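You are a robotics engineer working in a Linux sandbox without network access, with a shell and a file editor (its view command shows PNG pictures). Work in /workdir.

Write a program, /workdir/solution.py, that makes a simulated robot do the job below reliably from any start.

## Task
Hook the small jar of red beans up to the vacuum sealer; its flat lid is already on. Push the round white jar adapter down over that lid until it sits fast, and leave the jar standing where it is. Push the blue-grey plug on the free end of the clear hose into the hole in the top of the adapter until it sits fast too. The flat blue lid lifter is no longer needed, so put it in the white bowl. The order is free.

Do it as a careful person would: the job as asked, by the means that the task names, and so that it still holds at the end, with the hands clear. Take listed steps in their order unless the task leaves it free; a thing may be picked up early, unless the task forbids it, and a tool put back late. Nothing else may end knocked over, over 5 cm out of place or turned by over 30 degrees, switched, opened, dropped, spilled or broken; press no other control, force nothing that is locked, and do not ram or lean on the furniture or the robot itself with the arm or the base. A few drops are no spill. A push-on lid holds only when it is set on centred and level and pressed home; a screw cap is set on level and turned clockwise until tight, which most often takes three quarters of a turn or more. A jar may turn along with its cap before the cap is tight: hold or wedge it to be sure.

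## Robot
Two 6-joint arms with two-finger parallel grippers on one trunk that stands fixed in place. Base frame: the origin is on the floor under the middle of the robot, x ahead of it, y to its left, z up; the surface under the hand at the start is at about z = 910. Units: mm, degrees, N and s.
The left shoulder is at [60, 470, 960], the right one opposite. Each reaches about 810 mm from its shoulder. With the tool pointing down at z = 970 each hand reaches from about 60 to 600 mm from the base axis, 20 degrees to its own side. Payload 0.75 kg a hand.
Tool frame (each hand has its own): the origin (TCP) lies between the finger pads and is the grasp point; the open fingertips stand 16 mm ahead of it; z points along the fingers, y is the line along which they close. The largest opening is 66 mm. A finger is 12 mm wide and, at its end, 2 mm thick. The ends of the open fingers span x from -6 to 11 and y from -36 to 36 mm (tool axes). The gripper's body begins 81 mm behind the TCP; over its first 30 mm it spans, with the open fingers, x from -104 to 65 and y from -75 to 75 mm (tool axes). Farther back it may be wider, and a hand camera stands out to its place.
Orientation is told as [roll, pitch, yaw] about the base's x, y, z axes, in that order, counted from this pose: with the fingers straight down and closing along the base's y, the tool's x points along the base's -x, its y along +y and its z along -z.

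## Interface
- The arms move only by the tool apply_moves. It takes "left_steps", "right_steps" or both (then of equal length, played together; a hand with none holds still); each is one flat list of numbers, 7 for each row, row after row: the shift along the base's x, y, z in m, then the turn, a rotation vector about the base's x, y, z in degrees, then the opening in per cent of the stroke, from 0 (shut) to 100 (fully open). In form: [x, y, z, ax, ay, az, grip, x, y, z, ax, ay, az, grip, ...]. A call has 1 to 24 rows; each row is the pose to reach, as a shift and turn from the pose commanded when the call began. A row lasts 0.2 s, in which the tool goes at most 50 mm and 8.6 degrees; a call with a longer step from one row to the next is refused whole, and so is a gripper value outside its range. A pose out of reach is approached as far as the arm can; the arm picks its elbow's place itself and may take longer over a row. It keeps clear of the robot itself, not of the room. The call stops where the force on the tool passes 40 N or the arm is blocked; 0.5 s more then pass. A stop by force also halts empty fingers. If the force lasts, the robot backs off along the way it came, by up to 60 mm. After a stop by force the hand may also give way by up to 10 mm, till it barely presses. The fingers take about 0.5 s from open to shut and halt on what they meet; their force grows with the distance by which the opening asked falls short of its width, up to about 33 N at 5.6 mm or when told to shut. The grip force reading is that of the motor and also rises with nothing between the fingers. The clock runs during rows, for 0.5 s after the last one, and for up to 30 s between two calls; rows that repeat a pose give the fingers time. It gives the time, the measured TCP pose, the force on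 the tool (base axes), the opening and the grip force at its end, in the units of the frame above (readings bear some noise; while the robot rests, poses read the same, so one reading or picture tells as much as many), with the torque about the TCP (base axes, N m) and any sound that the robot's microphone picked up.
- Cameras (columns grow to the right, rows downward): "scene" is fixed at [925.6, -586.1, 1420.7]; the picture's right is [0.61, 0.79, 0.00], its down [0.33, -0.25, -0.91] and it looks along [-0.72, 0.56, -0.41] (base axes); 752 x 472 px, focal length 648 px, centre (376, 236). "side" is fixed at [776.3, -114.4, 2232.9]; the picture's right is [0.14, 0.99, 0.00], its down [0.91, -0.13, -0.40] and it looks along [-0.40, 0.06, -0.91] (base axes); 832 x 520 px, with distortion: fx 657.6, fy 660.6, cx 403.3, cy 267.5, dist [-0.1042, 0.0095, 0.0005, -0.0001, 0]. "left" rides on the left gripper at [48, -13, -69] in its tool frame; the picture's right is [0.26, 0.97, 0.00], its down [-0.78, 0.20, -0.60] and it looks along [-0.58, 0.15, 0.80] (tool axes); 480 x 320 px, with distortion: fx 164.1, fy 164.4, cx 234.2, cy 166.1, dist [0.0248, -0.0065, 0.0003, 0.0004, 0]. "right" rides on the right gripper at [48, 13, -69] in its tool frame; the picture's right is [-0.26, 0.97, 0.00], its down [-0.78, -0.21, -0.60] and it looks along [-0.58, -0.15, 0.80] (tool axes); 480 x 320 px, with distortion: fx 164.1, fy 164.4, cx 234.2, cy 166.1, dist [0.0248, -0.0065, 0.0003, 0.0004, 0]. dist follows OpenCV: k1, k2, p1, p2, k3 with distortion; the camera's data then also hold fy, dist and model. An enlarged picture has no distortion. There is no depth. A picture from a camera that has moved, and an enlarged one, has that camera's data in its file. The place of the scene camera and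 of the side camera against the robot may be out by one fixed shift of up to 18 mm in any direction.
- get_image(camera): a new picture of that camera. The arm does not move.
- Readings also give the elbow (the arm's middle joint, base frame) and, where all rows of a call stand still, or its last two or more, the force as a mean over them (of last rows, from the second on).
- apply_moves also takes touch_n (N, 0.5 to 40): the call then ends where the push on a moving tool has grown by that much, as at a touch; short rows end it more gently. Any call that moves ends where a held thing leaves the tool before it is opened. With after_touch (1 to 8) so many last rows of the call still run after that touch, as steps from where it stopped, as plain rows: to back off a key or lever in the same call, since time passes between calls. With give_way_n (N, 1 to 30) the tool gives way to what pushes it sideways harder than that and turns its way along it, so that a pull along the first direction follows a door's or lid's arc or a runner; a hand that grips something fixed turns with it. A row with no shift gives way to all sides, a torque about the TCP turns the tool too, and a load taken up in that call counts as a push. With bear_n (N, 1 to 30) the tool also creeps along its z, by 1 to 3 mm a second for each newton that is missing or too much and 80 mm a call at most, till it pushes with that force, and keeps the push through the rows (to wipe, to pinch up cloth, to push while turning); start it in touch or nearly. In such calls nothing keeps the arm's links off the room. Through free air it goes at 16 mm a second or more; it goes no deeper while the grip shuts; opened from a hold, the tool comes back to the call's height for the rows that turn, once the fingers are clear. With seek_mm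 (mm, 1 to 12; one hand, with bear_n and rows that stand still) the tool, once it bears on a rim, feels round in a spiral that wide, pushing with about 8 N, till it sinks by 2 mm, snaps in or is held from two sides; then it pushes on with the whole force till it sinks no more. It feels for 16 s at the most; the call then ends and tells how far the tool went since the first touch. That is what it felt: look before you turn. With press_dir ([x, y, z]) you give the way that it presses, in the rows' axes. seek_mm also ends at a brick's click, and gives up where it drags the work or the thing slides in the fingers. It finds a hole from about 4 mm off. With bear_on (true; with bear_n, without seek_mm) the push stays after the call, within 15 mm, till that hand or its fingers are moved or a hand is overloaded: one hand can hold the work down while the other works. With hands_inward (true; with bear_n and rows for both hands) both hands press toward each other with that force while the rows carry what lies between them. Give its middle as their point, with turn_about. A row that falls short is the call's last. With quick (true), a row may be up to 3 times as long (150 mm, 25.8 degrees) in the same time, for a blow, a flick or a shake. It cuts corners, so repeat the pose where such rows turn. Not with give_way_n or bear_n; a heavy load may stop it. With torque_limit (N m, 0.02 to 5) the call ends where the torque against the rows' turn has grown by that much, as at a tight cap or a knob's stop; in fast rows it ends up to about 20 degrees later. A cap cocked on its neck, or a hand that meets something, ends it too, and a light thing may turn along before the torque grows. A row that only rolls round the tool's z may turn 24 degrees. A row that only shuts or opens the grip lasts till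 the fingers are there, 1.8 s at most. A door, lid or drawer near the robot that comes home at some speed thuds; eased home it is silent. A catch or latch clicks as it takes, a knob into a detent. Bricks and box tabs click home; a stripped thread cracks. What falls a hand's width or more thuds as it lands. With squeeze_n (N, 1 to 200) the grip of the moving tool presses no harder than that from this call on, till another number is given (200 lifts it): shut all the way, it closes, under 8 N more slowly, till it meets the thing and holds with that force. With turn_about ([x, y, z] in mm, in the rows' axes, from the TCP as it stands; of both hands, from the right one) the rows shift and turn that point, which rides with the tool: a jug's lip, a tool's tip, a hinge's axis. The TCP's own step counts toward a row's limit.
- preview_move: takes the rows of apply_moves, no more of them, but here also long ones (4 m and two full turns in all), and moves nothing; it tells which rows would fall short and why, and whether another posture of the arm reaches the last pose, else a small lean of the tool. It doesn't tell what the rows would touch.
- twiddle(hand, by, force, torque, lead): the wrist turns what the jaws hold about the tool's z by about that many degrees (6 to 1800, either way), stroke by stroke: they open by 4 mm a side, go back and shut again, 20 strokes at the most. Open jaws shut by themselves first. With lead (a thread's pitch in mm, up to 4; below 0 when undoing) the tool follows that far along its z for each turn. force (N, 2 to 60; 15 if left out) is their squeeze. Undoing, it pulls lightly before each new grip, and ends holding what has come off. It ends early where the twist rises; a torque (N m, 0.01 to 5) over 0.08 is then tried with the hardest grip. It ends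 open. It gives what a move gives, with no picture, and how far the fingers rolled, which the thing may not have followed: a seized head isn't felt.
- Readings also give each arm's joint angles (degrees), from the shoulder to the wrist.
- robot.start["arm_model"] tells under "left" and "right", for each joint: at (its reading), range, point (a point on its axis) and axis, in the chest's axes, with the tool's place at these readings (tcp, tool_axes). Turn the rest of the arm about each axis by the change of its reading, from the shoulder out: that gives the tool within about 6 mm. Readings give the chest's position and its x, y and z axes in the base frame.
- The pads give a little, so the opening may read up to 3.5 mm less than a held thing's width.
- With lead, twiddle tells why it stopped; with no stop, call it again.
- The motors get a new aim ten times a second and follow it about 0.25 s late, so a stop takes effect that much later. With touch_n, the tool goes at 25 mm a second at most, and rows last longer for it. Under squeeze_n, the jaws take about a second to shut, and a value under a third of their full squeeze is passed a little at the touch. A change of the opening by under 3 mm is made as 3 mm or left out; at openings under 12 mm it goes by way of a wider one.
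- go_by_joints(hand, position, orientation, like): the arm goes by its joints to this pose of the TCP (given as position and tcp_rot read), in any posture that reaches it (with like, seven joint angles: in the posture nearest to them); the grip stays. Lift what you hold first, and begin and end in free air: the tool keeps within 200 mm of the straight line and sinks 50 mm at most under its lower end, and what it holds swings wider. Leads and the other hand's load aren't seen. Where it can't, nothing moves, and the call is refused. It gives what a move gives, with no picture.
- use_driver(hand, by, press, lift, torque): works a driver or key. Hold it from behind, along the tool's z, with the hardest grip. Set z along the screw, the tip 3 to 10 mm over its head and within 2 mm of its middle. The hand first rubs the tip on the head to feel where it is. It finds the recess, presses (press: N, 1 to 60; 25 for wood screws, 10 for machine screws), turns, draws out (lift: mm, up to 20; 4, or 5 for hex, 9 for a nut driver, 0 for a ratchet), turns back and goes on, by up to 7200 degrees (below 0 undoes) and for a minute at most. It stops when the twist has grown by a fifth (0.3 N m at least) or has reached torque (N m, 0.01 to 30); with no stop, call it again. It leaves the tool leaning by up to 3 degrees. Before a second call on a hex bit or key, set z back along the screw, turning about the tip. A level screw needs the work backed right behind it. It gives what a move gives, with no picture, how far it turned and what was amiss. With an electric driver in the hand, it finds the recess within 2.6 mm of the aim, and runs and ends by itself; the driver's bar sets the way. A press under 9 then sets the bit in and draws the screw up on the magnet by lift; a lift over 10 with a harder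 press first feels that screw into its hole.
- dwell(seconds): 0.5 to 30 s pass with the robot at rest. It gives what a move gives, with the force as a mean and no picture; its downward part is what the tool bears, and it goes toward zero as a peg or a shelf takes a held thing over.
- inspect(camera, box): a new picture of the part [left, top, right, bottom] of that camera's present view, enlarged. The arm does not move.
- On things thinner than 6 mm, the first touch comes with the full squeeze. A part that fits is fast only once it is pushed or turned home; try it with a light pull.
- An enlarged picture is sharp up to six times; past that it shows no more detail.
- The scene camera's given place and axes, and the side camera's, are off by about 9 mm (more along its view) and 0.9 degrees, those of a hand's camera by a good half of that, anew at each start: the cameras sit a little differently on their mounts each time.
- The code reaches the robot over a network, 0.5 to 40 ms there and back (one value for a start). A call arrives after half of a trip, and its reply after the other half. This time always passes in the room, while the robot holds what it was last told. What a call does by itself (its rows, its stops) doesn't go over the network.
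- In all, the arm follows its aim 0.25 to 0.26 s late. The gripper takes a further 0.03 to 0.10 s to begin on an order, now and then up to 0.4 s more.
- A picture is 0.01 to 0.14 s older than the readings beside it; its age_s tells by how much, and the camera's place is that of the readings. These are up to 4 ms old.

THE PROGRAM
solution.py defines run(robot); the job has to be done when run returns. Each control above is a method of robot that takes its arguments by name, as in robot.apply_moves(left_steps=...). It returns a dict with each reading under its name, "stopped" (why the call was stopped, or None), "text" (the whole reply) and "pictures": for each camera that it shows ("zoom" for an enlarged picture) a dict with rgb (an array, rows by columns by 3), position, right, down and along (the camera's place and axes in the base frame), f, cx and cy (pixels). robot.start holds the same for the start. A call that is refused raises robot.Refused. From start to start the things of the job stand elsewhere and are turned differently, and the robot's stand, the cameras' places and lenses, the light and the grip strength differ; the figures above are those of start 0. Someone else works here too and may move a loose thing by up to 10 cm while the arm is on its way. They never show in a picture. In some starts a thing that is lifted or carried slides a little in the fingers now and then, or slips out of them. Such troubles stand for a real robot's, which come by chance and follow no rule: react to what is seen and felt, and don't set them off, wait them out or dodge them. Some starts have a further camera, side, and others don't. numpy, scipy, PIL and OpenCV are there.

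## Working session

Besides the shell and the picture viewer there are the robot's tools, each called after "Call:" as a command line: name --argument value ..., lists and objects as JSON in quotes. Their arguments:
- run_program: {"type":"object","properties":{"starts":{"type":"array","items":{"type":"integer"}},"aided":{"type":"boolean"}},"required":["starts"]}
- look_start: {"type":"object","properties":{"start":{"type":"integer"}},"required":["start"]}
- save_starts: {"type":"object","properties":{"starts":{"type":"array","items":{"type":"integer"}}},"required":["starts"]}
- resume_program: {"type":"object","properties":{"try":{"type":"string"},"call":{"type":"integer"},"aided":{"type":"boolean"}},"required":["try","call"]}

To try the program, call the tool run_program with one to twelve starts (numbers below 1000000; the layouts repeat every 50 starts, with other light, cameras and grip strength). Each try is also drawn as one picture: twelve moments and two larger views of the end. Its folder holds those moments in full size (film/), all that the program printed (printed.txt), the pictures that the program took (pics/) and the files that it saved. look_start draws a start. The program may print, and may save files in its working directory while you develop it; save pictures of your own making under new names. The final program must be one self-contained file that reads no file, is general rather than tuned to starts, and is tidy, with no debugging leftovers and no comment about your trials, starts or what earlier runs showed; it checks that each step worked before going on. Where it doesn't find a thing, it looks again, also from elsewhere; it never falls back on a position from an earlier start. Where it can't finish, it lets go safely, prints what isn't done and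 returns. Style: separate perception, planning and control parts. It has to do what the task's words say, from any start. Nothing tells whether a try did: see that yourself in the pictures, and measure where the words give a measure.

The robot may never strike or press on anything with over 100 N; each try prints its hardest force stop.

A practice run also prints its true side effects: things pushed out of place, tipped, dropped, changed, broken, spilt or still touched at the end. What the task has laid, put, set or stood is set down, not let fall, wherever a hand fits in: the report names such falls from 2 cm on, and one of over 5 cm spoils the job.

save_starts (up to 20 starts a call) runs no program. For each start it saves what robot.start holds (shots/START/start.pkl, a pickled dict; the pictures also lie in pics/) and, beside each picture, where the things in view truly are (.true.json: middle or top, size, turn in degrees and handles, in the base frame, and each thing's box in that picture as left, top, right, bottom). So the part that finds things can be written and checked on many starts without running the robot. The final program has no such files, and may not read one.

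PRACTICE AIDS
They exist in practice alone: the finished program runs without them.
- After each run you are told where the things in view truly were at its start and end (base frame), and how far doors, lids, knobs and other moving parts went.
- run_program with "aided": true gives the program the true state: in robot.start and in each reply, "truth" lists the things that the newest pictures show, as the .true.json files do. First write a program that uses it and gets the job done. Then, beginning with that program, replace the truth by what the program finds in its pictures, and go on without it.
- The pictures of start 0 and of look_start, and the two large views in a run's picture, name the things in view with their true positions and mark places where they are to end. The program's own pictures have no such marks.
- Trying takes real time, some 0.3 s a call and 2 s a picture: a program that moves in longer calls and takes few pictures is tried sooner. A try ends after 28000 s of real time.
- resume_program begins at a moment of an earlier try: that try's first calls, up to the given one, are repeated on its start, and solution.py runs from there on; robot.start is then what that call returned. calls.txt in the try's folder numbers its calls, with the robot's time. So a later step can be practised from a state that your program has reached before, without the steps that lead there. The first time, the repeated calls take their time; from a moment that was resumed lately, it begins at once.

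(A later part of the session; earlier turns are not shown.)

Call:
run_program --starts '[520,526,503,519,507,514,523,532,537,543,502,548]' --aided true

```text
start 520: the program ran to its end; ended at 335 s after 220 calls; force stops 1, the hardest at 40 N; side effects: none; picture: runs/045_start520/film.png
truly, at the start (base frame, mm): sealed bean jar middle [331.0, 63.0, 971.0], turned -145.0 degrees; jar sealer adapter middle [342.0, -104.0, 936.0], turned 155.0 degrees; lid lifter middle [275.0, -321.0, 919.0], turned -160.0 degrees; used dish top [496.0, -335.0, 918.0], turned 15.0 degrees; sealed bean jar lid middle [331.0, 63.0, 1032.0], turned 145.0 degrees; kitchen scale tare button middle [464.0, 625.0, 929.0], slid to -0.0 (shut 0.0, open 2.0); used dish middle [496.0, -335.0, 944.0], turned 15.0 degrees; dehydrator timer dial middle [661.0, 575.0, 1020.0], turned to 0.0 degrees (shut 0.0, open 270.0); kitchen scale middle [550.0, 680.0, 919.0], turned -90.0 degrees; grey hose plug middle [442.0, 139.0, 916.0], turned -78.0 degrees; dehydrator heat dial middle [661.0, 680.0, 1020.0], turned to 0.0 degrees (shut 0.0, open 180.0)
truly, at the end (base frame, mm): sealed bean jar middle [331.0, 63.0, 971.0], turned -147.0 degrees; jar sealer adapter middle [331.0, 63.0, 1044.0], turned 138.0 degrees; lid lifter middle [496.0, -334.0, 956.0], turned -159.0 degrees; used dish top [496.0, -335.0, 918.0], turned 15.0 degrees; used dish middle [496.0, -335.0, 944.0], turned 15.0 degrees; kitchen scale tare button middle [464.0, 625.0, 929.0], slid to -0.0 (shut 0.0, open 2.0); spare jar lid middle [545.0, -585.0, 912.0], turned -50.0 degrees; dehydrator timer dial middle [661.0, 575.0, 1020.0], turned to 0.0 degrees (shut 0.0, open 270.0); kitchen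 scale middle [550.0, 680.0, 919.0], turned -90.0 degrees; grey hose plug middle [331.0, 63.0, 1077.0], turned 64.0 degrees; dehydrator heat dial middle [661.0, 680.0, 1020.0], turned to 0.0 degrees (shut 0.0, open 180.0)
truly, parts that move: kitchen scale tare button slides from 0 (shut) to 2 (open) mm: -0 at the start, -0 to -0 on the way, -0 at the end; dehydrator timer dial turns from 0 (shut) to 270 (open) degrees: 0 at the start, 0 to 0 on the way, 0 at the end; dehydrator heat dial turns from 0 (shut) to 180 (open) degrees: 0 at the start, 0 to 0 on the way, 0 at the end; sealer lock lever turns from 0 (shut) to 75 (open) degrees: 0 at the start, 0 to 0 on the way, 0 at the end; sealer lid turns from 0 (shut) to 100 (open) degrees: -0 at the start, -0 to -0 on the way, -0 at the end; top right unit drawer slides from 0 (shut) to 475 (open) mm: 0 at the start, 0 to 0 on the way, 0 at the end
220  335s END cpu 69

start 526: the program ran to its end; ended at 523 s after 311 calls; force stops 0; side effects: lid lifter was dropped, not set down; lid lifter was let fall 5 cm into its place; picture: runs/045_start526/film.png
truly, at the start (base frame, mm): sealed bean jar middle [400.0, 4.0, 971.0], turned -106.0 degrees; jar sealer adapter middle [484.0, -134.0, 936.0], turned 178.0 degrees; lid lifter middle [308.0, -4.0, 919.0], turned -89.0 degrees; used dish top [307.0, -356.0, 918.0], turned -24.0 degrees; sealed bean jar lid middle [400.0, 4.0, 1032.0], turned -176.0 degrees; used dish middle [307.0, -356.0, 944.0], turned -24.0 degrees; grey hose plug middle [442.0, 239.0, 916.0], turned -78.0 degrees; clear hose middle [609.0, 190.0, 956.0]
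truly, at the end (base frame, mm): sealed bean jar middle [400.0, 3.0, 971.0], turned -105.0 degrees; jar sealer adapter middle [400.0, 3.0, 1044.0], turned -180.0 degrees; lid lifter middle [307.0, -354.0, 958.0], turned -43.0 degrees; used dish top [307.0, -356.0, 918.0], turned -24.0 degrees; used dish middle [307.0, -356.0, 944.0], turned -24.0 degrees; spare jar lid middle [545.0, -485.0, 912.0], turned -50.0 degrees; empty pint jar middle [590.0, -700.0, 971.0], turned -80.0 degrees; top right unit drawer middle [457.0, -555.0, 781.0], slid to 0.0 (shut 0.0, open 475.0); dehydrator timer dial middle [661.0, 675.0, 1020.0], turned to 0.0 degrees (shut 0.0, open 270.0)
truly, parts that move: dehydrator timer dial turns from 0 (shut) to 270 (open) degrees: 0 at the start, 0 to 0 on the way, 0 at the end; top right unit drawer slides from 0 (shut) to 475 (open) mm: 0 at the start, 0 to 0 on the way, 0 at the end; sealer lock lever turns from 0 (shut) to 75 (open) degrees: 0 at the start, 0 to 0 on the way, -0 at the end; stop button slides from 0 (shut) to 2 (open) mm: -0 at the start, -0 to -0 on the way, -0 at the end; seal button slides from 0 (shut) to 2 (open) mm: -0 at the start, -0 to -0 on the way, -0 at the end; sealer lid turns from 0 (shut) to 100 (open) degrees: -0 at the start, -0 to -0 on the way, -0 at the end; vacuum button slides from 0 (shut) to 2 (open) mm: -0 at the start, -0 to -0 on the way, -0 at the end; right middle cupboard door turns from 0 (shut) to 108 (open) degrees: 0 at the start, 0 to 0 on the way, 0 at the end
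Trouble: the right arm was stopped in row 3 (right hand): the held thing left the tool; the commanded pose is now the measured one
311  523s END cpu 128

start 503: the program ran to its end; ended at 343 s after 224 calls; force stops 0; side effects: none; picture: runs/045_start503/film.png
truly, at the start (base frame, mm): sealed bean jar middle [424.0, 199.0, 971.0], turned -118.0 degrees; jar sealer adapter middle [430.0, 9.0, 936.0], turned 173.0 degrees; lid lifter middle [417.0, -91.0, 919.0], turned 8.0 degrees; used dish top [407.0, -236.0, 918.0], turned 166.0 degrees; sealed bean jar lid middle [424.0, 199.0, 1032.0], turned 172.0 degrees; used dish middle [407.0, -236.0, 944.0], turned 166.0 degrees; grey hose plug middle [492.0, 289.0, 916.0], turned -78.0 degrees; spare jar lid middle [595.0, -435.0, 912.0], turned -50.0 degrees; empty pint jar middle [640.0, -650.0, 971.0], turned -80.0 degrees; top right unit drawer middle [507.0, -505.0, 781.0], slid to 0.0 (shut 0.0, open 475.0)
truly, at the end (base frame, mm): sealed bean jar middle [424.0, 199.0, 971.0], turned -118.0 degrees; jar sealer adapter middle [424.0, 199.0, 1044.0], turned 173.0 degrees; lid lifter middle [409.0, -233.0, 957.0], turned 9.0 degrees; used dish top [409.0, -236.0, 918.0], turned 167.0 degrees; grey hose plug middle [425.0, 199.0, 1077.0], turned 74.0 degrees; sealed bean jar lid middle [424.0, 199.0, 1032.0], turned 173.0 degrees; used dish middle [409.0, -236.0, 944.0], turned 167.0 degrees; spare jar lid middle [595.0, -435.0, 912.0], turned -50.0 degrees; clear hose middle [612.0, 222.0, 1066.0]; empty pint jar middle [640.0, -650.0, 971.0], turned -80.0 degrees; kitchen scale tare button middle [514.0, 775.0, 929.0], slid to -0.0 (shut 0.0, open 2.0); top right unit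 drawer middle [507.0, -505.0, 781.0], slid to 0.0 (shut 0.0, open 475.0); bent used jar lid middle [575.0, -728.0, 914.0], turned 110.0 degrees
truly, parts that move: top right unit drawer slides from 0 (shut) to 475 (open) mm: 0 at the start, 0 to 0 on the way, 0 at the end; kitchen scale tare button slides from 0 (shut) to 2 (open) mm: -0 at the start, -0 to -0 on the way, -0 at the end; sealer lid turns from 0 (shut) to 100 (open) degrees: -0 at the start, -0 to -0 on the way, -0 at the end; sealer lock lever turns from 0 (shut) to 75 (open) degrees: 0 at the start, 0 to 0 on the way, -0 at the end; vacuum button slides from 0 (shut) to 2 (open) mm: -0 at the start, -0 to -0 on the way, -0 at the end; seal button slides from 0 (shut) to 2 (open) mm: -0 at the start, -0 to -0 on the way, -0 at the end; stop button slides from 0 (shut) to 2 (open) mm: -0 at the start, -0 to -0 on the way, -0 at the end; second right unit drawer slides from 0 (shut) to 475 (open) mm: 0 at the start, 0 to 0 on the way, 0 at the end
224  343s END cpu 70

start 519: the program ran to its end; ended at 342 s after 222 calls; force stops 0; side effects: none; picture: runs/045_start519/film.png
truly, at the start (base frame, mm): sealed bean jar middle [393.0, 193.0, 971.0], turned 3.0 degrees; jar sealer adapter middle [412.0, 37.0, 936.0], turned 77.0 degrees; lid lifter middle [467.0, -90.0, 919.0], turned -169.0 degrees; used dish top [474.0, -261.0, 918.0], turned -28.0 degrees; sealed bean jar lid middle [393.0, 193.0, 1032.0], turned -67.0 degrees; grey hose plug middle [492.0, 289.0, 916.0], turned -78.0 degrees; used dish middle [474.0, -261.0, 944.0], turned -28.0 degrees; spare jar lid middle [595.0, -435.0, 912.0], turned -50.0 degrees; clear hose middle [659.0, 240.0, 956.0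]; top right unit drawer middle [507.0, -505.0, 781.0], slid to 0.0 (shut 0.0, open 475.0); empty pint jar middle [640.0, -650.0, 971.0], turned -80.0 degrees; bent used jar lid middle [575.0, -728.0, 914.0], turned 110.0 degrees
truly, at the end (base frame, mm): sealed bean jar middle [393.0, 193.0, 971.0], turned 3.0 degrees; jar sealer adapter middle [393.0, 193.0, 1044.0], turned 77.0 degrees; lid lifter middle [475.0, -261.0, 956.0], turned -169.0 degrees; used dish top [474.0, -261.0, 918.0], turned -28.0 degrees; grey hose plug middle [394.0, 193.0, 1077.0], turned 73.0 degrees; sealed bean jar lid middle [393.0, 193.0, 1032.0], turned -65.0 degrees; used dish middle [474.0, -261.0, 944.0], turned -28.0 degrees; spare jar lid middle [595.0, -435.0, 912.0], turned -50.0 degrees; clear hose middle [595.0, 221.0, 1069.0]; empty pint jar middle [640.0, -650.0, 971.0], turned -80.0 degrees; top right unit drawer middle [507.0, -505.0, 781.0], slid to 0.0 (shut 0.0, open 475.0); kitchen scale tare button middle [514.0, 775.0, 929.0], slid to -0.0 (shut 0.0, open 2.0); bent used jar lid middle [575.0, -728.0, 914.0], turned 110.0 degrees
truly, parts that move: top right unit drawer slides from 0 (shut) to 475 (open) mm: 0 at the start, 0 to 0 on the way, 0 at the end; sealer lock lever turns from 0 (shut) to 75 (open) degrees: 0 at the start, 0 to 0 on the way, -0 at the end; sealer lid turns from 0 (shut) to 100 (open) degrees: -0 at the start, -0 to -0 on the way, -0 at the end; stop button slides from 0 (shut) to 2 (open) mm: -0 at the start, -0 to -0 on the way, -0 at the end; seal button slides from 0 (shut) to 2 (open) mm: -0 at the start, -0 to -0 on the way, -0 at the end; vacuum button slides from 0 (shut) to 2 (open) mm: -0 at the start, -0 to -0 on the way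, -0 at the end; second right unit drawer slides from 0 (shut) to 475 (open) mm: 0 at the start, 0 to 0 on the way, 0 at the end; kitchen scale tare button slides from 0 (shut) to 2 (open) mm: -0 at the start, -0 to -0 on the way, -0 at the end
222  342s END cpu 80

start 507: the program ran to its end; ended at 413 s after 259 calls; force stops 0; side effects: none; picture: runs/045_start507/film.png
truly, at the start (base frame, mm): sealed bean jar middle [375.0, 125.0, 971.0], turned -86.0 degrees; jar sealer adapter middle [400.0, -16.0, 936.0], turned 11.0 degrees; lid lifter middle [259.0, -57.0, 919.0], turned 94.0 degrees; used dish top [454.0, -280.0, 918.0], turned 150.0 degrees; sealed bean jar lid middle [375.0, 125.0, 1032.0], turned -156.0 degrees; grey hose plug middle [442.0, 239.0, 916.0], turned -78.0 degrees; used dish middle [454.0, -280.0, 944.0], turned 150.0 degrees; clear hose middle [609.0, 190.0, 956.0]
truly, at the end (base frame, mm): sealed bean jar middle [374.0, 125.0, 971.0], turned -86.0 degrees; jar sealer adapter middle [374.0, 125.0, 1044.0], turned -1.0 degrees; lid lifter middle [455.0, -280.0, 956.0], turned 93.0 degrees; used dish top [454.0, -279.0, 918.0], turned 150.0 degrees; used dish middle [454.0, -279.0, 944.0], turned 150.0 degrees; spare jar lid middle [545.0, -485.0, 912.0], turned -50.0 degrees; grey hose plug middle [374.0, 125.0, 1077.0], turned 77.0 degrees; sealed bean jar lid middle [374.0, 125.0, 1032.0], turned -155.0 degrees; kitchen scale tare button middle [464.0, 725.0, 929.0], slid to -0.0 (shut 0.0, open 2.0); clear hose middle [561.0, 161.0, 1068.0]; empty pint jar middle [590.0, -700.0, 971.0], turned -80.0 degrees; top right unit drawer middle [457.0, -555.0, 781.0], slid to 0.0 (shut 0.0, open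 475.0); dehydrator timer dial middle [661.0, 675.0, 1020.0], turned to 0.0 degrees (shut 0.0, open 270.0)
truly, parts that move: kitchen scale tare button slides from 0 (shut) to 2 (open) mm: -0 at the start, -0 to -0 on the way, -0 at the end; dehydrator timer dial turns from 0 (shut) to 270 (open) degrees: 0 at the start, 0 to 0 on the way, 0 at the end; top right unit drawer slides from 0 (shut) to 475 (open) mm: 0 at the start, 0 to 0 on the way, 0 at the end; sealer lock lever turns from 0 (shut) to 75 (open) degrees: 0 at the start, 0 to 0 on the way, 0 at the end; sealer lid turns from 0 (shut) to 100 (open) degrees: -0 at the start, -0 to -0 on the way, -0 at the end; right middle cupboard door turns from 0 (shut) to 108 (open) degrees: 0 at the start, 0 to 0 on the way, 0 at the end; stop button slides from 0 (shut) to 2 (open) mm: -0 at the start, -0 to -0 on the way, -0 at the end; seal button slides from 0 (shut) to 2 (open) mm: -0 at the start, -0 to -0 on the way, -0 at the end
Trouble: the left arm was stopped in row 3 (left hand): the held thing left the tool; the commanded pose is now the measured one
259  414s END cpu 92

start 514: the program ran to its end; ended at 319 s after 191 calls; force stops 0; side effects: none; picture: runs/045_start514/film.png
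truly, at the start (base frame, mm): sealed bean jar middle [310.0, 61.0, 971.0], turned 144.0 degrees; jar sealer adapter middle [495.0, -103.0, 936.0], turned 101.0 degrees; lid lifter middle [272.0, -194.0, 919.0], turned 116.0 degrees; used dish top [390.0, -364.0, 918.0], turned -160.0 degrees; sealed bean jar lid middle [310.0, 61.0, 1032.0], turned 74.0 degrees; used dish middle [390.0, -364.0, 944.0], turned -160.0 degrees; grey hose plug middle [442.0, 239.0, 916.0], turned -78.0 degrees; clear hose middle [609.0, 190.0, 956.0]
truly, at the end (base frame, mm): sealed bean jar middle [311.0, 60.0, 971.0], turned 144.0 degrees; jar sealer adapter middle [311.0, 60.0, 1044.0], turned 86.0 degrees; lid lifter middle [391.0, -365.0, 957.0], turned 85.0 degrees; used dish top [391.0, -363.0, 918.0], turned -159.0 degrees; used dish middle [391.0, -363.0, 944.0], turned -159.0 degrees; spare jar lid middle [545.0, -485.0, 912.0], turned -50.0 degrees; kitchen scale tare button middle [464.0, 725.0, 929.0], slid to -0.0 (shut 0.0, open 2.0); empty pint jar middle [590.0, -700.0, 971.0], turned -80.0 degrees; clear hose middle [521.0, 126.0, 1067.0]; grey hose plug middle [312.0, 61.0, 1077.0], turned 73.0 degrees; top right unit drawer middle [457.0, -555.0, 781.0], slid to 0.0 (shut 0.0, open 475.0); dehydrator timer dial middle [661.0, 675.0, 1020.0], turned to 0.0 degrees (shut 0.0, open 270.0); sealed bean jar lid middle [311.0, 60.0, 1032.0], turned 75.0 degrees
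truly, parts that move: dehydrator timer dial turns from 0 (shut) to 270 (open) degrees: 0 at the start, 0 to 0 on the way, 0 at the end; top right unit drawer slides from 0 (shut) to 475 (open) mm: 0 at the start, 0 to 0 on the way, 0 at the end; sealer lock lever turns from 0 (shut) to 75 (open) degrees: 0 at the start, 0 to 0 on the way, 0 at the end; sealer lid turns from 0 (shut) to 100 (open) degrees: -0 at the start, -0 to -0 on the way, -0 at the end; stop button slides from 0 (shut) to 2 (open) mm: -0 at the start, -0 to -0 on the way, -0 at the end; seal button slides from 0 (shut) to 2 (open) mm: -0 at the start, -0 to -0 on the way, -0 at the end; vacuum button slides from 0 (shut) to 2 (open) mm: -0 at the start, -0 to -0 on the way, -0 at the end; right middle cupboard door turns from 0 (shut) to 108 (open) degrees: 0 at the start, 0 to 0 on the way, 0 at the end
191  319s END cpu 66

start 523: the program ran to its end; ended at 393 s after 296 calls; force stops 0; side effects: none; picture: runs/045_start523/film.png
truly, at the start (base frame, mm): sealed bean jar middle [325.0, 98.0, 971.0], turned 20.0 degrees; jar sealer adapter middle [465.0, 121.0, 936.0], turned -28.0 degrees; lid lifter middle [321.0, -46.0, 919.0], turned 172.0 degrees; used dish top [354.0, -192.0, 918.0], turned -127.0 degrees; sealed bean jar lid middle [325.0, 98.0, 1032.0], turned -50.0 degrees; grey hose plug middle [442.0, 339.0, 916.0], turned -78.0 degrees; used dish middle [354.0, -192.0, 944.0], turned -127.0 degrees; spare jar lid middle [545.0, -385.0, 912.0], turned -50.0 degrees; empty pint jar middle [590.0, -600.0, 971.0], turned -80.0 degrees; clear hose middle [609.0, 290.0, 956.0]; bent used jar lid middle [525.0, -678.0, 914.0], turned 110.0 degrees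; top right unit drawer middle [457.0, -455.0, 781.0], slid to 0.0 (shut 0.0, open 475.0)
truly, at the end (base frame, mm): sealed bean jar middle [325.0, 98.0, 971.0], turned 21.0 degrees; jar sealer adapter middle [326.0, 98.0, 1044.0], turned -27.0 degrees; lid lifter middle [353.0, -188.0, 956.0], turned 171.0 degrees; used dish top [352.0, -190.0, 918.0], turned -125.0 degrees; spare jar lid middle [545.0, -385.0, 912.0], turned -50.0 degrees; used dish middle [352.0, -190.0, 944.0], turned -125.0 degrees; empty pint jar middle [590.0, -600.0, 971.0], turned -80.0 degrees; clear hose middle [525.0, 193.0, 1066.0]; grey hose plug middle [326.0, 99.0, 1077.0], turned 75.0 degrees; bent used jar lid middle [525.0, -678.0, 914.0], turned 110.0 degrees; sealed bean jar lid middle [325.0, 98.0, 1032.0], turned -47.0 degrees; top right unit drawer middle [457.0, -455.0, 781.0], slid to 0.0 (shut 0.0, open 475.0)
truly, parts that move: top right unit drawer slides from 0 (shut) to 475 (open) mm: 0 at the start, 0 to 0 on the way, 0 at the end; sealer lid turns from 0 (shut) to 100 (open) degrees: -0 at the start, -0 to -0 on the way, -0 at the end; sealer lock lever turns from 0 (shut) to 75 (open) degrees: 0 at the start, 0 to 0 on the way, 0 at the end; vacuum button slides from 0 (shut) to 2 (open) mm: -0 at the start, -0 to -0 on the way, -0 at the end; right middle cupboard door turns from 0 (shut) to 108 (open) degrees: 0 at the start, 0 to 0 on the way, 0 at the end; second right unit drawer slides from 0 (shut) to 475 (open) mm: 0 at the start, 0 to 0 on the way, 0 at the end; seal button slides from 0 (shut) to 2 (open) mm: -0 at the start, -0 to -0 on the way, -0 at the end
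296  392s END cpu 97

start 532: the program ran to its end; ended at 314 s after 197 calls; force stops 0; side effects: none; picture: runs/045_start532/film.png
truly, at the start (base frame, mm): sealed bean jar middle [307.0, 182.0, 971.0], turned 40.0 degrees; jar sealer adapter middle [492.0, -58.0, 936.0], turned 170.0 degrees; lid lifter middle [291.0, 10.0, 919.0], turned 89.0 degrees; used dish top [375.0, -237.0, 918.0], turned -157.0 degrees; sealed bean jar lid middle [307.0, 182.0, 1032.0], turned -30.0 degrees; used dish middle [375.0, -237.0, 944.0], turned -157.0 degrees; grey hose plug middle [442.0, 289.0, 916.0], turned -78.0 degrees; clear hose middle [609.0, 240.0, 956.0]
truly, at the end (base frame, mm): sealed bean jar middle [308.0, 181.0, 971.0], turned 40.0 degrees; jar sealer adapter middle [308.0, 181.0, 1044.0], turned 172.0 degrees; lid lifter middle [374.0, -240.0, 956.0], turned 89.0 degrees; used dish top [375.0, -239.0, 918.0], turned -157.0 degrees; grey hose plug middle [308.0, 181.0, 1077.0], turned 73.0 degrees; sealed bean jar lid middle [308.0, 181.0, 1032.0], turned -29.0 degrees; used dish middle [375.0, -239.0, 944.0], turned -157.0 degrees; spare jar lid middle [545.0, -435.0, 912.0], turned -50.0 degrees; clear hose middle [520.0, 212.0, 1068.0]; empty pint jar middle [590.0, -650.0, 971.0], turned -80.0 degrees; kitchen scale tare button middle [464.0, 775.0, 929.0], slid to -0.0 (shut 0.0, open 2.0); screw band middle [685.0, 422.0, 919.0], turned -90.0 degrees
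truly, parts that move: kitchen scale tare button slides from 0 (shut) to 2 (open) mm: -0 at the start, -0 to -0 on the way, -0 at the end; dehydrator timer dial turns from 0 (shut) to 270 (open) degrees: 0 at the start, 0 to 0 on the way, 0 at the end; top right unit drawer slides from 0 (shut) to 475 (open) mm: 0 at the start, 0 to 0 on the way, 0 at the end; sealer lock lever turns from 0 (shut) to 75 (open) degrees: 0 at the start, 0 to 0 on the way, -0 at the end; sealer lid turns from 0 (shut) to 100 (open) degrees: -0 at the start, -0 to -0 on the way, -0 at the end; vacuum button slides from 0 (shut) to 2 (open) mm: -0 at the start, -0 to -0 on the way, -0 at the end; second right unit drawer slides from 0 (shut) to 475 (open) mm: 0 at the start, 0 to 0 on the way, 0 at the end; seal button slides from 0 (shut) to 2 (open) mm: -0 at the start, -0 to -0 on the way, -0 at the end
197  314s END cpu 66

start 537: the program ran to its end; ended at 315 s after 223 calls; force stops 0; side effects: none; picture: runs/045_start537/film.png
truly, at the start (base frame, mm): sealed bean jar middle [401.0, 199.0, 971.0], turned -76.0 degrees; jar sealer adapter middle [417.0, 82.0, 936.0], turned 97.0 degrees; lid lifter middle [295.0, 121.0, 919.0], turned -92.0 degrees; used dish top [413.0, -224.0, 918.0], turned -111.0 degrees; sealed bean jar lid middle [401.0, 199.0, 1032.0], turned -146.0 degrees; grey hose plug middle [442.0, 339.0, 916.0], turned -78.0 degrees; used dish middle [413.0, -224.0, 944.0], turned -111.0 degrees; spare jar lid middle [545.0, -385.0, 912.0], turned -50.0 degrees; empty pint jar middle [590.0, -600.0, 971.0], turned -80.0 degrees; clear hose middle [609.0, 290.0, 956.0]; bent used jar lid middle [525.0, -678.0, 914.0], turned 110.0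 degrees; top right unit drawer middle [457.0, -455.0, 781.0], slid to 0.0 (shut 0.0, open 475.0)
truly, at the end (base frame, mm): sealed bean jar middle [400.0, 198.0, 971.0], turned -76.0 degrees; jar sealer adapter middle [400.0, 198.0, 1044.0], turned 65.0 degrees; lid lifter middle [414.0, -219.0, 956.0], turned -93.0 degrees; used dish top [415.0, -220.0, 918.0], turned -112.0 degrees; grey hose plug middle [400.0, 199.0, 1077.0], turned 82.0 degrees; sealed bean jar lid middle [400.0, 198.0, 1032.0], turned -145.0 degrees; spare jar lid middle [545.0, -385.0, 912.0], turned -50.0 degrees; used dish middle [415.0, -220.0, 944.0], turned -112.0 degrees; clear hose middle [577.0, 250.0, 1064.0]; empty pint jar middle [590.0, -600.0, 971.0], turned -80.0 degrees; bent used jar lid middle [525.0, -678.0, 914.0], turned 110.0 degrees; screw band middle [685.0, 472.0, 919.0], turned -90.0 degrees
truly, parts that move: top right unit drawer slides from 0 (shut) to 475 (open) mm: 0 at the start, 0 to 0 on the way, 0 at the end; sealer lock lever turns from 0 (shut) to 75 (open) degrees: 0 at the start, 0 to 0 on the way, -0 at the end; sealer lid turns from 0 (shut) to 100 (open) degrees: -0 at the start, -0 to -0 on the way, -0 at the end; vacuum button slides from 0 (shut) to 2 (open) mm: -0 at the start, -0 to -0 on the way, -0 at the end; stop button slides from 0 (shut) to 2 (open) mm: -0 at the start, -0 to -0 on the way, -0 at the end; seal button slides from 0 (shut) to 2 (open) mm: -0 at the start, -0 to -0 on the way, -0 at the end; kitchen scale tare button slides from 0 (shut) to 2 (open) mm: -0 at the start, -0 to -0 on the way, -0 at the end; right middle cupboard door turns from 0 (shut) to 108 (open) degrees: 0 at the start, 0 to 0 on the way, 0 at the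 end
223  315s END cpu 66

start 543: the program ran to its end; ended at 593 s after 332 calls; force stops 0; side effects: none; picture: runs/045_start543/film.png
truly, at the start (base frame, mm): sealed bean jar middle [371.0, 316.0, 971.0], turned 6.0 degrees; jar sealer adapter middle [490.0, 155.0, 936.0], turned -39.0 degrees; lid lifter middle [337.0, 95.0, 919.0], turned 25.0 degrees; used dish top [318.0, -277.0, 918.0], turned 70.0 degrees; sealed bean jar lid middle [371.0, 316.0, 1032.0], turned -63.0 degrees; used dish middle [318.0, -277.0, 944.0], turned 70.0 degrees; grey hose plug middle [442.0, 339.0, 916.0], turned -78.0 degrees; spare jar lid middle [545.0, -385.0, 912.0], turned -50.0 degrees; empty pint jar middle [590.0, -600.0, 971.0], turned -80.0 degrees; bent used jar lid middle [525.0, -678.0, 914.0], turned 110.0 degrees; clear hose middle [609.0, 290.0, 956.0]; top right unit drawer middle [457.0, -455.0, 781.0], slid to 0.0 (shut 0.0, open 475.0)
truly, at the end (base frame, mm): sealed bean jar middle [371.0, 316.0, 971.0], turned 6.0 degrees; jar sealer adapter middle [371.0, 316.0, 1044.0], turned -37.0 degrees; lid lifter middle [317.0, -277.0, 956.0], turned -5.0 degrees; used dish top [318.0, -277.0, 918.0], turned 70.0 degrees; grey hose plug middle [371.0, 316.0, 1077.0], turned 80.0 degrees; sealed bean jar lid middle [371.0, 316.0, 1032.0], turned -62.0 degrees; used dish middle [318.0, -277.0, 944.0], turned 70.0 degrees; clear hose middle [560.0, 304.0, 1066.0]; spare jar lid middle [545.0, -385.0, 912.0], turned -50.0 degrees; empty pint jar middle [590.0, -600.0, 971.0], turned -80.0 degrees; bent used jar lid middle [525.0, -678.0, 914.0], turned 110.0 degrees; screw band middle [685.0, 472.0, 919.0], turned -90.0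 degrees; flat jar lid middle [685.0, 472.0, 912.0], turned 70.0 degrees; kitchen scale tare button middle [464.0, 825.0, 929.0], slid to -0.0 (shut 0.0, open 2.0)
truly, parts that move: top right unit drawer slides from 0 (shut) to 475 (open) mm: 0 at the start, 0 to 0 on the way, 0 at the end; kitchen scale tare button slides from 0 (shut) to 2 (open) mm: -0 at the start, -0 to -0 on the way, -0 at the end; sealer lid turns from 0 (shut) to 100 (open) degrees: -0 at the start, -0 to -0 on the way, -0 at the end; vacuum button slides from 0 (shut) to 2 (open) mm: -0 at the start, -0 to -0 on the way, -0 at the end; sealer lock lever turns from 0 (shut) to 75 (open) degrees: 0 at the start, 0 to 0 on the way, -0 at the end; dial turns from 0 (shut) to 355 (open) degrees: 0 at the start, 0 to 0 on the way, 0 at the end; right middle cupboard door turns from 0 (shut) to 108 (open) degrees: 0 at the start, 0 to 0 on the way, 0 at the end; seal button slides from 0 (shut) to 2 (open) mm: -0 at the start, -0 to -0 on the way, -0 at the end
Trouble: the fingers missed the plug
332  593s END cpu 133

start 502: the program ran to its end; ended at 382 s after 230 calls; force stops 0; side effects: none; picture: runs/045_start502/film.png
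truly, at the start (base frame, mm): sealed bean jar middle [320.0, 208.0, 971.0], turned -43.0 degrees; jar sealer adapter middle [463.0, 1.0, 936.0], turned -1.0 degrees; lid lifter middle [367.0, -4.0, 919.0], turned -111.0 degrees; used dish top [307.0, -168.0, 918.0], turned -78.0 degrees; sealed bean jar lid middle [320.0, 208.0, 1032.0], turned -113.0 degrees; grey hose plug middle [442.0, 339.0, 916.0], turned -78.0 degrees; spare jar lid middle [545.0, -385.0, 912.0], turned -50.0 degrees; used dish middle [307.0, -168.0, 944.0], turned -78.0 degrees; empty pint jar middle [590.0, -600.0, 971.0], turned -80.0 degrees; bent used jar lid middle [525.0, -678.0, 914.0], turned 110.0 degrees; clear hose middle [609.0, 290.0, 956.0]; top right unit drawer middle [457.0, -455.0, 781.0], slid to 0.0 (shut 0.0, open 475.0)
truly, at the end (base frame, mm): sealed bean jar middle [321.0, 207.0, 971.0], turned -43.0 degrees; jar sealer adapter middle [321.0, 207.0, 1044.0], turned 1.0 degrees; lid lifter middle [306.0, -168.0, 956.0], turned -127.0 degrees; used dish top [306.0, -168.0, 918.0], turned -79.0 degrees; grey hose plug middle [321.0, 208.0, 1077.0], turned 87.0 degrees; sealed bean jar lid middle [321.0, 207.0, 1032.0], turned -111.0 degrees; clear hose middle [531.0, 254.0, 1069.0]; spare jar lid middle [545.0, -385.0, 912.0], turned -50.0 degrees; empty pint jar middle [590.0, -600.0, 971.0], turned -80.0 degrees; used dish middle [306.0, -168.0, 944.0], turned -79.0 degrees; bent used jar lid middle [525.0, -678.0, 914.0], turned 110.0 degrees; screw band middle [685.0, 472.0, 919.0], turned -90.0 degrees; flat jar lid middle [685.0, 472.0, 912.0], turned 70.0 degrees
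truly, parts that move: top right unit drawer slides from 0 (shut) to 475 (open) mm: 0 at the start, 0 to 0 on the way, 0 at the end; sealer lock lever turns from 0 (shut) to 75 (open) degrees: 0 at the start, 0 to 0 on the way, -0 at the end; sealer lid turns from 0 (shut) to 100 (open) degrees: -0 at the start, -0 to -0 on the way, -0 at the end; stop button slides from 0 (shut) to 2 (open) mm: -0 at the start, -0 to -0 on the way, -0 at the end; seal button slides from 0 (shut) to 2 (open) mm: -0 at the start, -0 to -0 on the way, -0 at the end; vacuum button slides from 0 (shut) to 2 (open) mm: -0 at the start, -0 to -0 on the way, -0 at the end; dial turns from 0 (shut) to 355 (open) degrees: 0 at the start, 0 to 0 on the way, 0 at the end
230  382s END cpu 106

start 548: the program ran to its end; ended at 450 s after 266 calls; force stops 0; side effects: none; picture: runs/045_start548/film.png
truly, at the start (base frame, mm): sealed bean jar middle [398.0, 62.0, 971.0], turned -118.0 degrees; jar sealer adapter middle [504.0, -68.0, 936.0], turned 127.0 degrees; lid lifter middle [339.0, -83.0, 919.0], turned -167.0 degrees; used dish top [441.0, -293.0, 918.0], turned 97.0 degrees; sealed bean jar lid middle [398.0, 62.0, 1032.0], turned 172.0 degrees; used dish middle [441.0, -293.0, 944.0], turned 97.0 degrees; grey hose plug middle [492.0, 189.0, 916.0], turned -78.0 degrees; clear hose middle [659.0, 140.0, 956.0]
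truly, at the end (base frame, mm): sealed bean jar middle [399.0, 61.0, 971.0], turned -118.0 degrees; jar sealer adapter middle [399.0, 61.0, 1044.0], turned 127.0 degrees; lid lifter middle [440.0, -293.0, 957.0], turned -172.0 degrees; used dish top [441.0, -293.0, 918.0], turned 97.0 degrees; used dish middle [441.0, -293.0, 944.0], turned 97.0 degrees; kitchen scale tare button middle [514.0, 675.0, 929.0], slid to -0.0 (shut 0.0, open 2.0); spare jar lid middle [595.0, -535.0, 912.0], turned -50.0 degrees; grey hose plug middle [399.0, 62.0, 1077.0], turned 70.0 degrees
truly, parts that move: kitchen scale tare button slides from 0 (shut) to 2 (open) mm: -0 at the start, -0 to -0 on the way, -0 at the end; dehydrator timer dial turns from 0 (shut) to 270 (open) degrees: 0 at the start, 0 to 0 on the way, 0 at the end; sealer lock lever turns from 0 (shut) to 75 (open) degrees: 0 at the start, 0 to 0 on the way, 0 at the end; top right unit drawer slides from 0 (shut) to 475 (open) mm: 0 at the start, 0 to 0 on the way, 0 at the end; sealer lid turns from 0 (shut) to 100 (open) degrees: -0 at the start, -0 to -0 on the way, -0 at the end; vacuum button slides from 0 (shut) to 2 (open) mm: -0 at the start, -0 to -0 on the way, -0 at the end; seal button slides from 0 (shut) to 2 (open) mm: -0 at the start, -0 to -0 on the way, -0 at the end; stop button slides from 0 (shut) to 2 (open) mm: -0 at the start, -0 to -0 on the way, -0 at the end
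266  450s END cpu 116
```

```bash
cd /workdir && echo 526; grep -B14 -A3 'TROUBLE' runs/045_start526/dbg.txt | cut -c1-190; echo 520; grep -B10 -A8 'stopped' runs/045_start520/dbg.txt | cut -c1-190; echo 543; grep -B14 -A1 'TROUBLE' runs/045_start543/dbg.txt | cut -c1-190; grep ' take ' runs/045_start543/dbg.txt; echo 507;  grep -B8 -A1 'TROUBLE' runs/045_start507/dbg.txt | cut -c1-190
```

```text
526
 61  138s travel miss 8 mm 1 deg
 62  138s check right lid lifter [ 329.  -149.3  913.1] err [  2.  -12.3  -5.9] head -45 pitch 1 roll -3 sup 0.90 seen 1.00
 62  138s take lid lifter right final True cost 1.6 [49. 27. 85.  0. 68. 94.]
 65  153s travel miss 8 mm 1 deg
 67  154s standoff 110 lid lifter [ 327.  -145.8  917.2] err [-0.  -8.8 -1.8] head -44 pitch -1 roll -2 sup 0.96 seen 1.00
 70  158s standoff 45 lid lifter [ 329.6 -146.   917.6] err [ 2.6 -9.  -1.4] head -44 pitch -1 roll -2 sup 0.96 seen 1.00
 72  159s standoff 16 lid lifter [ 330.6 -146.5  917.9] err [ 3.6 -9.5 -1.1] head -44 pitch -1 roll -2 sup 0.95 seen 1.00
 76  165s bear 2 [ 335.2 -147.8  930.8] [7.8, 9.2, 3.1] snaps 0 None 
 76  165s miss [-1.3 -2.4  4.5]
 77  166s width 22.7
 79  170s travel miss 11 mm 1 deg
 79  170s carried lid lifter [24. -5. 98.  1. 87. 68.]
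 81  171s bowl bowl [ 303.9 -360.7  944.1] err [-3.1 -4.7  0.1] tilt 2.3 sup 0.69 seen 0.51
 82  174s >> stopped in row 3 (right hand): the held thing left the tool; the commanded pose is now the measured one
 82  174s TROUBLE the right arm was stopped in row 3 (right hand): the held thing left the tool; the commanded pose is now the measured one
 86  184s travel miss 7 mm 2 deg
 88  184s glimpse bowl [ 299.9 -374.2  944. ] err [ -7.1 -18.2   0. ] tilt 1.3 
 90  184s glimpse adapter [ 476.8 -154.7  936. ] err [ -7.2 -20.7   0. ] tilt 1.3 
520
137  205s adapter released ad[ 331   64 1042] t0
142  211s press look adapter [ 331.2   65.3 1039.2] err [ 0.2  1.3 -2.8] tilt 0.7 sup 0.75 seen 0.91
145  214s press look adapter [ 331.    65.2 1040. ] err [-0.   1.2 -2. ] tilt 0.8 sup 0.80 seen 0.85
150  221s bear 4 [ 330.3   64.1 1079.7] [8.6, -11.4, 12.0] snaps 0 None ja[330  64 971] t1 ad[ 329   65 1042] t1
151  222s ease [ 1.3 -1.7  0. ] [-2.0, 4.5, 0.0]
152  224s bear 8 [ 331.7   63.4 1079.5] [8.0, -10.7, 17.7] snaps 0 None ja[331  64 971] t0 ad[ 330   64 1042] t0
153  227s bear 12 [ 331.5   63.7 1079.5] [11.0, -15.6, 24.8] snaps 0 None 
154  229s bear 16 [ 331.1   64.3 1079.5] [9.9, -14.5, 26.7] snaps 0 None 
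155  230s ease [ 0.2 -1.8  0. ] [-2.0, 4.7, 12.8]
156  232s >> heard: snap
156  232s >> stopped in row 5 (left hand): the force on the tool passed its limit at 40 N (the readings are from after the stop); the commanded pose is now the measured one
156  232s bear 20 [ 331.4   64.2 1082.4] [-0.1, 0.5, 0.4] snaps 1 stopped in row 5 (left hand): the force on the tool passed its limit at 40 N (the readings are from after the stop); the com
158  233s adapter pressed 
159  240s travel miss 6 mm 1 deg
159  240s take plug left final True cost 3.5 [ -41.   45.   55.    0.   80. -125.]
162  250s travel miss 2 mm 1 deg
164  251s standoff 110 plug [443.8 135.4 913.7] err [ 1.8 -3.6 -2.3] head -82 pitch 1 roll 3 sup 0.99 seen 1.00
168  256s standoff 45 plug [442.6 136.3 914.1] err [ 0.6 -2.7 -1.9] head -82 pitch 1 roll 1 sup 0.81 seen 1.00
172  260s standoff 16 plug [442.2 136.7 914.3] err [ 0.2 -2.3 -1.7] head -83 pitch 1 roll 2 sup 0.71 seen 1.00
176  265s bear 2 [445.5 127.2 925.5] [7.3, -6.1, 11.4] snaps 1 None 
543
200  381s travel miss 3 mm 1 deg
201  381s hold plug [ 2.8  0.  23.2] None
204  384s lowered pl[492 345 916] t90
207  388s released pl[490 343 916] t90
208  393s travel miss 5 mm 2 deg
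210  394s check left plug [493.8 346.6 919.5] err [3.8 3.6 3.5] head -95 pitch -3 roll 5 sup 0.99 seen 1.00
210  394s take plug left final True cost 3.9 [ -16.   42.   60.   -2.   90. -101.]
213  408s travel miss 5 mm 3 deg
216  410s standoff 110 plug [492.9 346.2 917. ] err [2.9 3.2 1. ] head -97 pitch -1 roll -1 sup 1.00 seen 1.00
218  413s standoff 45 plug [491.1 341.9 918.7] err [ 1.1 -1.1  2.7] head -95 pitch 0 roll 1 sup 0.79 seen 1.00
222  416s standoff 16 plug [490.1 341.1 918.8] err [ 0.1 -1.9  2.8] head -94 pitch -0 roll 1 sup 0.75 seen 1.00
226  422s bear 2 [494.  331.9 935.6] [19.6, -4.5, 5.0] snaps 1 None pl[490 343 917] t90
226  422s miss [-0.9  0.6  3.4]
227  423s width 0.0
229  426s TROUBLE the fingers missed the plug
232  435s travel miss 4 mm 1 deg
 82  210s take lid lifter right final True cost 3.1 [ 69.  61.  30. -21.  67.  45.]
117  264s take adapter left final True cost 0.0 [-31.  37.  63. -15.  66.  49.]
182  355s take plug left final False cost 4.9 [  0.  31.  86. -40.  80. 102.]
210  394s take plug left final True cost 3.9 [ -16.   42.   60.   -2.   90. -101.]
241  448s take plug left final False cost 0.1 [ -3.  33.  79. -31.  74. -73.]
273  495s take plug left final True cost 1.7 [-17.  37.  68.   0.  75. -76.]
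507
 63  116s take adapter left final True cost 0.5 [-71.  48.  58.  59.  65. -93.]
 65  124s travel miss 12 mm 2 deg
 69  126s standoff 110 adapter [395.3 -13.6 929.9] err [-4.7  2.4 -6.1] tilt 2.6 sup 0.90 seen 0.94
 72  130s standoff 45 adapter [396.6 -12.7 930.6] err [-3.4  3.3 -5.4] tilt 2.3 sup 0.88 seen 0.87
 74  131s standoff 16 adapter [397.3 -12.7 931.2] err [-2.7  3.3 -4.8] tilt 2.1 sup 0.86 seen 0.75
 75  133s miss [-0.2  0.1 -0.1]
 76  134s width 41.1
 78  137s >> stopped in row 3 (left hand): the held thing left the tool; the commanded pose is now the measured one
 78  137s TROUBLE the left arm was stopped in row 3 (left hand): the held thing left the tool; the commanded pose is now the measured one
 79  138s >> stopped in row 1 (left hand): the held thing left the tool; the commanded pose is now the measured one
```

```bash
cd /workdir && python - <<'EOF'
import pickle, numpy as np
np.set_printoptions(precision=1, suppress=True, linewidth=200)
L = pickle.load(open('runs/045_start526/log.pkl','rb'))
for e in L[20:86]:
    kw = e['kw']; st = e['st']
    if e['n']>=74 or (st['left_opening']<30 and st['left_opening']>5):
        s = 'right' if e['n']>=74 else 'left'
        print(e['n'], e['name'], {k:(len(v)//7 if k.endswith('steps') else v) for k,v in kw.items() if k!='box'}, e['r'].get('time_s'), st[s+'_position'], st[s+'_tcp_rot'], 'F', st[s+'_ft_force'], 'op', st[s+'_opening'], st[s+'_finger_force'], e['truth']['lid lifter']['centre'], e['truth']['lid lifter'].get('tilt'))
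print(L[81]['r']['text'][-500:])
EOF
grep ' take \|hold' runs/045_start526/dbg.txt | cut -c1-150; ls runs/045_start526/pics | sed -n 55,100p | tr '\n' ' '
```

```text
43 apply_moves {'left_steps': 3} 104.5 [303.2, 30.8, 920.1] [0.3, -40.1, -95.0] F [-8.7, 11.7, 1.4] op 29.2 0.1 [308.0, -4.0, 919.0] 0
44 apply_moves {'left_steps': 6, 'bear_n': 2, 'press_dir': [0, 0, -1]} 106.2 [303.1, 29.4, 919.9] [0.6, -40.5, -95.4] F [-2.3, 6.5, 7.9] op 28.8 0.0 [308.0, -4.0, 919.0] 0
45 apply_moves {'left_steps': 3} 107.6 [303.1, 29.1, 919.8] [0.6, -40.4, -95.4] F [-5.5, 9.1, 5.6] op 23.0 33.1 [309.0, -5.0, 919.0] 1
46 apply_moves {'left_steps': 4} 108.9 [302.0, 29.7, 932.6] [-1.2, -38.9, -94.1] F [0.4, -1.5, -9.9] op 23.0 32.7 [307.0, -5.0, 932.0] 3
47 apply_moves {'left_steps': 3} 110.0 [301.8, 29.3, 950.4] [-1.5, -38.9, -93.9] F [0.0, -0.6, -10.7] op 23.0 33.3 [306.0, -5.0, 951.0] 3
48 apply_moves {'left_steps': 24} 115.4 [313.1, -92.3, 1031.7] [4.3, -35.2, -59.6] F [-8.1, 21.6, -6.0] op 23.0 32.8 [327.0, -119.0, 1024.0] 7
49 apply_moves {'left_steps': 8} 117.5 [307.4, -115.4, 954.2] [3.7, -40.1, -51.1] F [1.8, -2.7, 6.0] op 23.0 33.0 [326.0, -139.0, 946.0] 4
50 inspect {'camera': 'left'} None [307.4, -115.4, 954.2] [3.7, -40.1, -51.1] F [1.8, -2.7, 6.0] op 23.0 33.0 [326.0, -139.0, 946.0] 4
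51 apply_moves {'left_steps': 3} 119.0 [305.2, -115.8, 925.9] [0.8, -43.7, -49.7] F [4.8, -18.1, 5.1] op 23.0 33.1 [325.0, -139.0, 921.0] 5
52 apply_moves {'left_steps': 2} 119.9 [305.1, -114.8, 925.7] [0.1, -43.7, -49.5] F [5.1, -21.1, 1.8] op 23.0 32.9 [325.0, -138.0, 921.0] 5
53 apply_moves {'left_steps': 2} 120.9 [305.7, -112.4, 925.6] [0.1, -43.6, -49.2] F [4.9, -22.7, -0.1] op 23.0 32.7 [326.0, -136.0, 921.0] 5
54 apply_moves {'left_steps': 4} 122.2 [307.1, -113.1, 925.6] [0.0, -44.8, -49.1] F [0.9, -7.6, 12.8] op 23.0 33.1 [328.0, -136.0, 920.0] 6
55 get_image {'camera': 'side'} None [307.1, -113.1, 925.6] [0.0, -44.8, -49.1] F [0.9, -7.6, 12.8] op 23.0 33.1 [328.0, -136.0, 920.0] 6
74 apply_moves {'right_steps': 2} 161.6 [334.8, -150.2, 930.1] [-2.8, -2.3, -44.3] F [-1.5, -3.3, -7.1] op 46.1 0.1 [327.0, -137.0, 919.0] 0
75 apply_moves {'right_steps': 3} 162.9 [334.0, -149.4, 931.0] [-2.9, -2.0, -44.4] F [-1.6, -3.1, -6.1] op 29.2 0.0 [327.0, -137.0, 919.0] 0
76 apply_moves {'right_steps': 6, 'bear_n': 2, 'press_dir': [0, 0, -1]} 164.6 [335.2, -147.8, 930.8] [-2.1, -2.0, -44.4] F [7.8, 9.2, 3.1] op 29.2 0.0 [327.0, -137.0, 919.0] 0
77 apply_moves {'right_steps': 3} 165.9 [335.3, -147.8, 930.7] [-2.1, -2.0, -44.4] F [8.4, 8.9, 3.4] op 22.7 33.4 [328.0, -136.0, 919.0] 1
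78 apply_moves {'right_steps': 4} 167.3 [334.9, -148.2, 956.6] [-2.4, -2.1, -44.2] F [0.1, -0.4, -9.9] op 22.7 32.7 [328.0, -137.0, 945.0] 0
79 apply_moves {'right_steps': 13} 170.4 [309.3, -353.3, 1050.9] [-2.5, 0.1, -43.9] F [11.1, 4.7, 1.7] op 22.7 32.9 [306.0, -345.0, 1036.0] 2
80 apply_moves {'right_steps': 2} 171.3 [305.9, -357.2, 1040.1] [-4.0, -0.5, -44.1] F [3.0, 0.0, 6.3] op 22.7 33.4 [302.0, -349.0, 1024.0] 1
81 inspect {'camera': 'right'} None [305.9, -357.2, 1040.1] [-4.0, -0.5, -44.1] F [3.0, 0.0, 6.3] op 22.7 33.4 [302.0, -349.0, 1024.0] 1
82 apply_moves {'right_steps': 3} 173.6 [305.8, -363.8, 1001.7] [-3.8, -0.6, -44.0] F [-3.5, -0.7, -3.5] op 0.0 26.0 [307.0, -354.0, 958.0] 5
83 apply_moves {'right_steps': 4} 175.7 [305.8, -363.8, 1001.9] [-3.8, -0.6, -44.0] F [-3.0, -1.6, -3.1] op 0.0 26.1 [307.0, -354.0, 958.0] 5
84 apply_moves {'right_steps': 3} 177.0 [305.7, -363.5, 1001.8] [-3.8, -0.5, -44.1] F [2.9, 1.3, 1.2] op 46.1 0.2 [307.0, -354.0, 958.0] 5
85 apply_moves {'right_steps': 3} 178.2 [306.4, -363.1, 1021.1] [-3.9, -0.5, -44.2] F [1.9, -0.1, -9.1] op 46.1 0.1 [307.0, -354.0, 958.0] 5
86 apply_moves {'right_steps': 24} 183.5 [327.1, -468.5, 1170.2] [-0.3, 3.8, 0.3] F [-10.7, 0.7, -12.3] op 46.1 0.1 [307.0, -354.0, 958.0] 5
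, -0.6, -44.0]
right_ft_force: [-3.5, -0.7, -3.5]
right_wrist_torque: [0.1, -0.4, 0.07]
right_opening: 0.0
right_finger_force: 26.0
right_joint angles: [24.8, -13.8, 0.0, 116.2, -1.9, 80.9, 69.1]
right_elbow: [48.2, -475.9, 1265.9]
right joints allow a turn about the tool's z of: [100.0, -240.0]
chest position: [-0.1, -0.1, 960.0]
chest axes: [[1.0, 0.0, 0.0], [0.0, 1.0, 0.0], [0.0, 0.0, 1.0]]
stopped in row 3 (right hand): the held thing left the tool; the commanded pose is now the measured one
 30   75s take lid lifter left final False cost 3.6 [-47.  29.  93. -48.  39.  80.]
 50  118s hold lid lifter [-13.    0.   35.5] moved [-1.2 -0.1 -0.1] turned [-0.1  3.5  1.1] sup 0.88 seen 0.66
 62  138s take lid lifter right final True cost 1.6 [49. 27. 85.  0. 68. 94.]
122  261s take adapter right final False cost 0.0 [39. 36. 65. -4. 59. 10.]
138  283s hold adapter [3.9 0.  2.3] moved [0.5 0.3 0.7] turned [-0.5  0.4  0.2] sup 0.80 seen 0.84
148  299s take adapter left final True cost 0.2 [-78.  54.  49.  58.  61. -86.]
163  321s hold adapter [4.6 0.  3.8] moved [-0.6  1.1  1.4] turned [-3.1 -1.7  4.7] sup 0.83 seen 0.57
244  421s take plug left final True cost 1.1 [ -33.   36.   73.    8.   78. -129.]
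264  454s hold plug [ 4.6  0.  11.9] moved [ 1.6 -0.4  1.6] turned [-0.9 -6.9  0.5] sup 0.81 seen 0.55
053_zoom.json 053_zoom.png 065_zoom.json 065_zoom.png 071_side.json 071_side.png 074_side.json 074_side.png 080_zoom.json 080_zoom.png 086_zoom.json 086_zoom.png 089_zoom.json 089_zoom.png 092_zoom.json 092_zoom.png 102_zoom.json 102_zoom.png 109_zoom.json 109_zoom.png 110_zoom.json 110_zoom.png 111_zoom.json 111_zoom.png 112_zoom.json 112_zoom.png 113_zoom.json 113_zoom.png 114_zoom.json 114_zoom.png 115_zoom.json 115_zoom.png 116_zoom.json 116_zoom.png 117_zoom.json 117_zoom.png 118_zoom.json 118_zoom.png 120_zoom.json 120_zoom.png 125_zoom.json 125_zoom.png 128_zoom.json 128_zoom.png 131_zoom.json 131_zoom.png 
```

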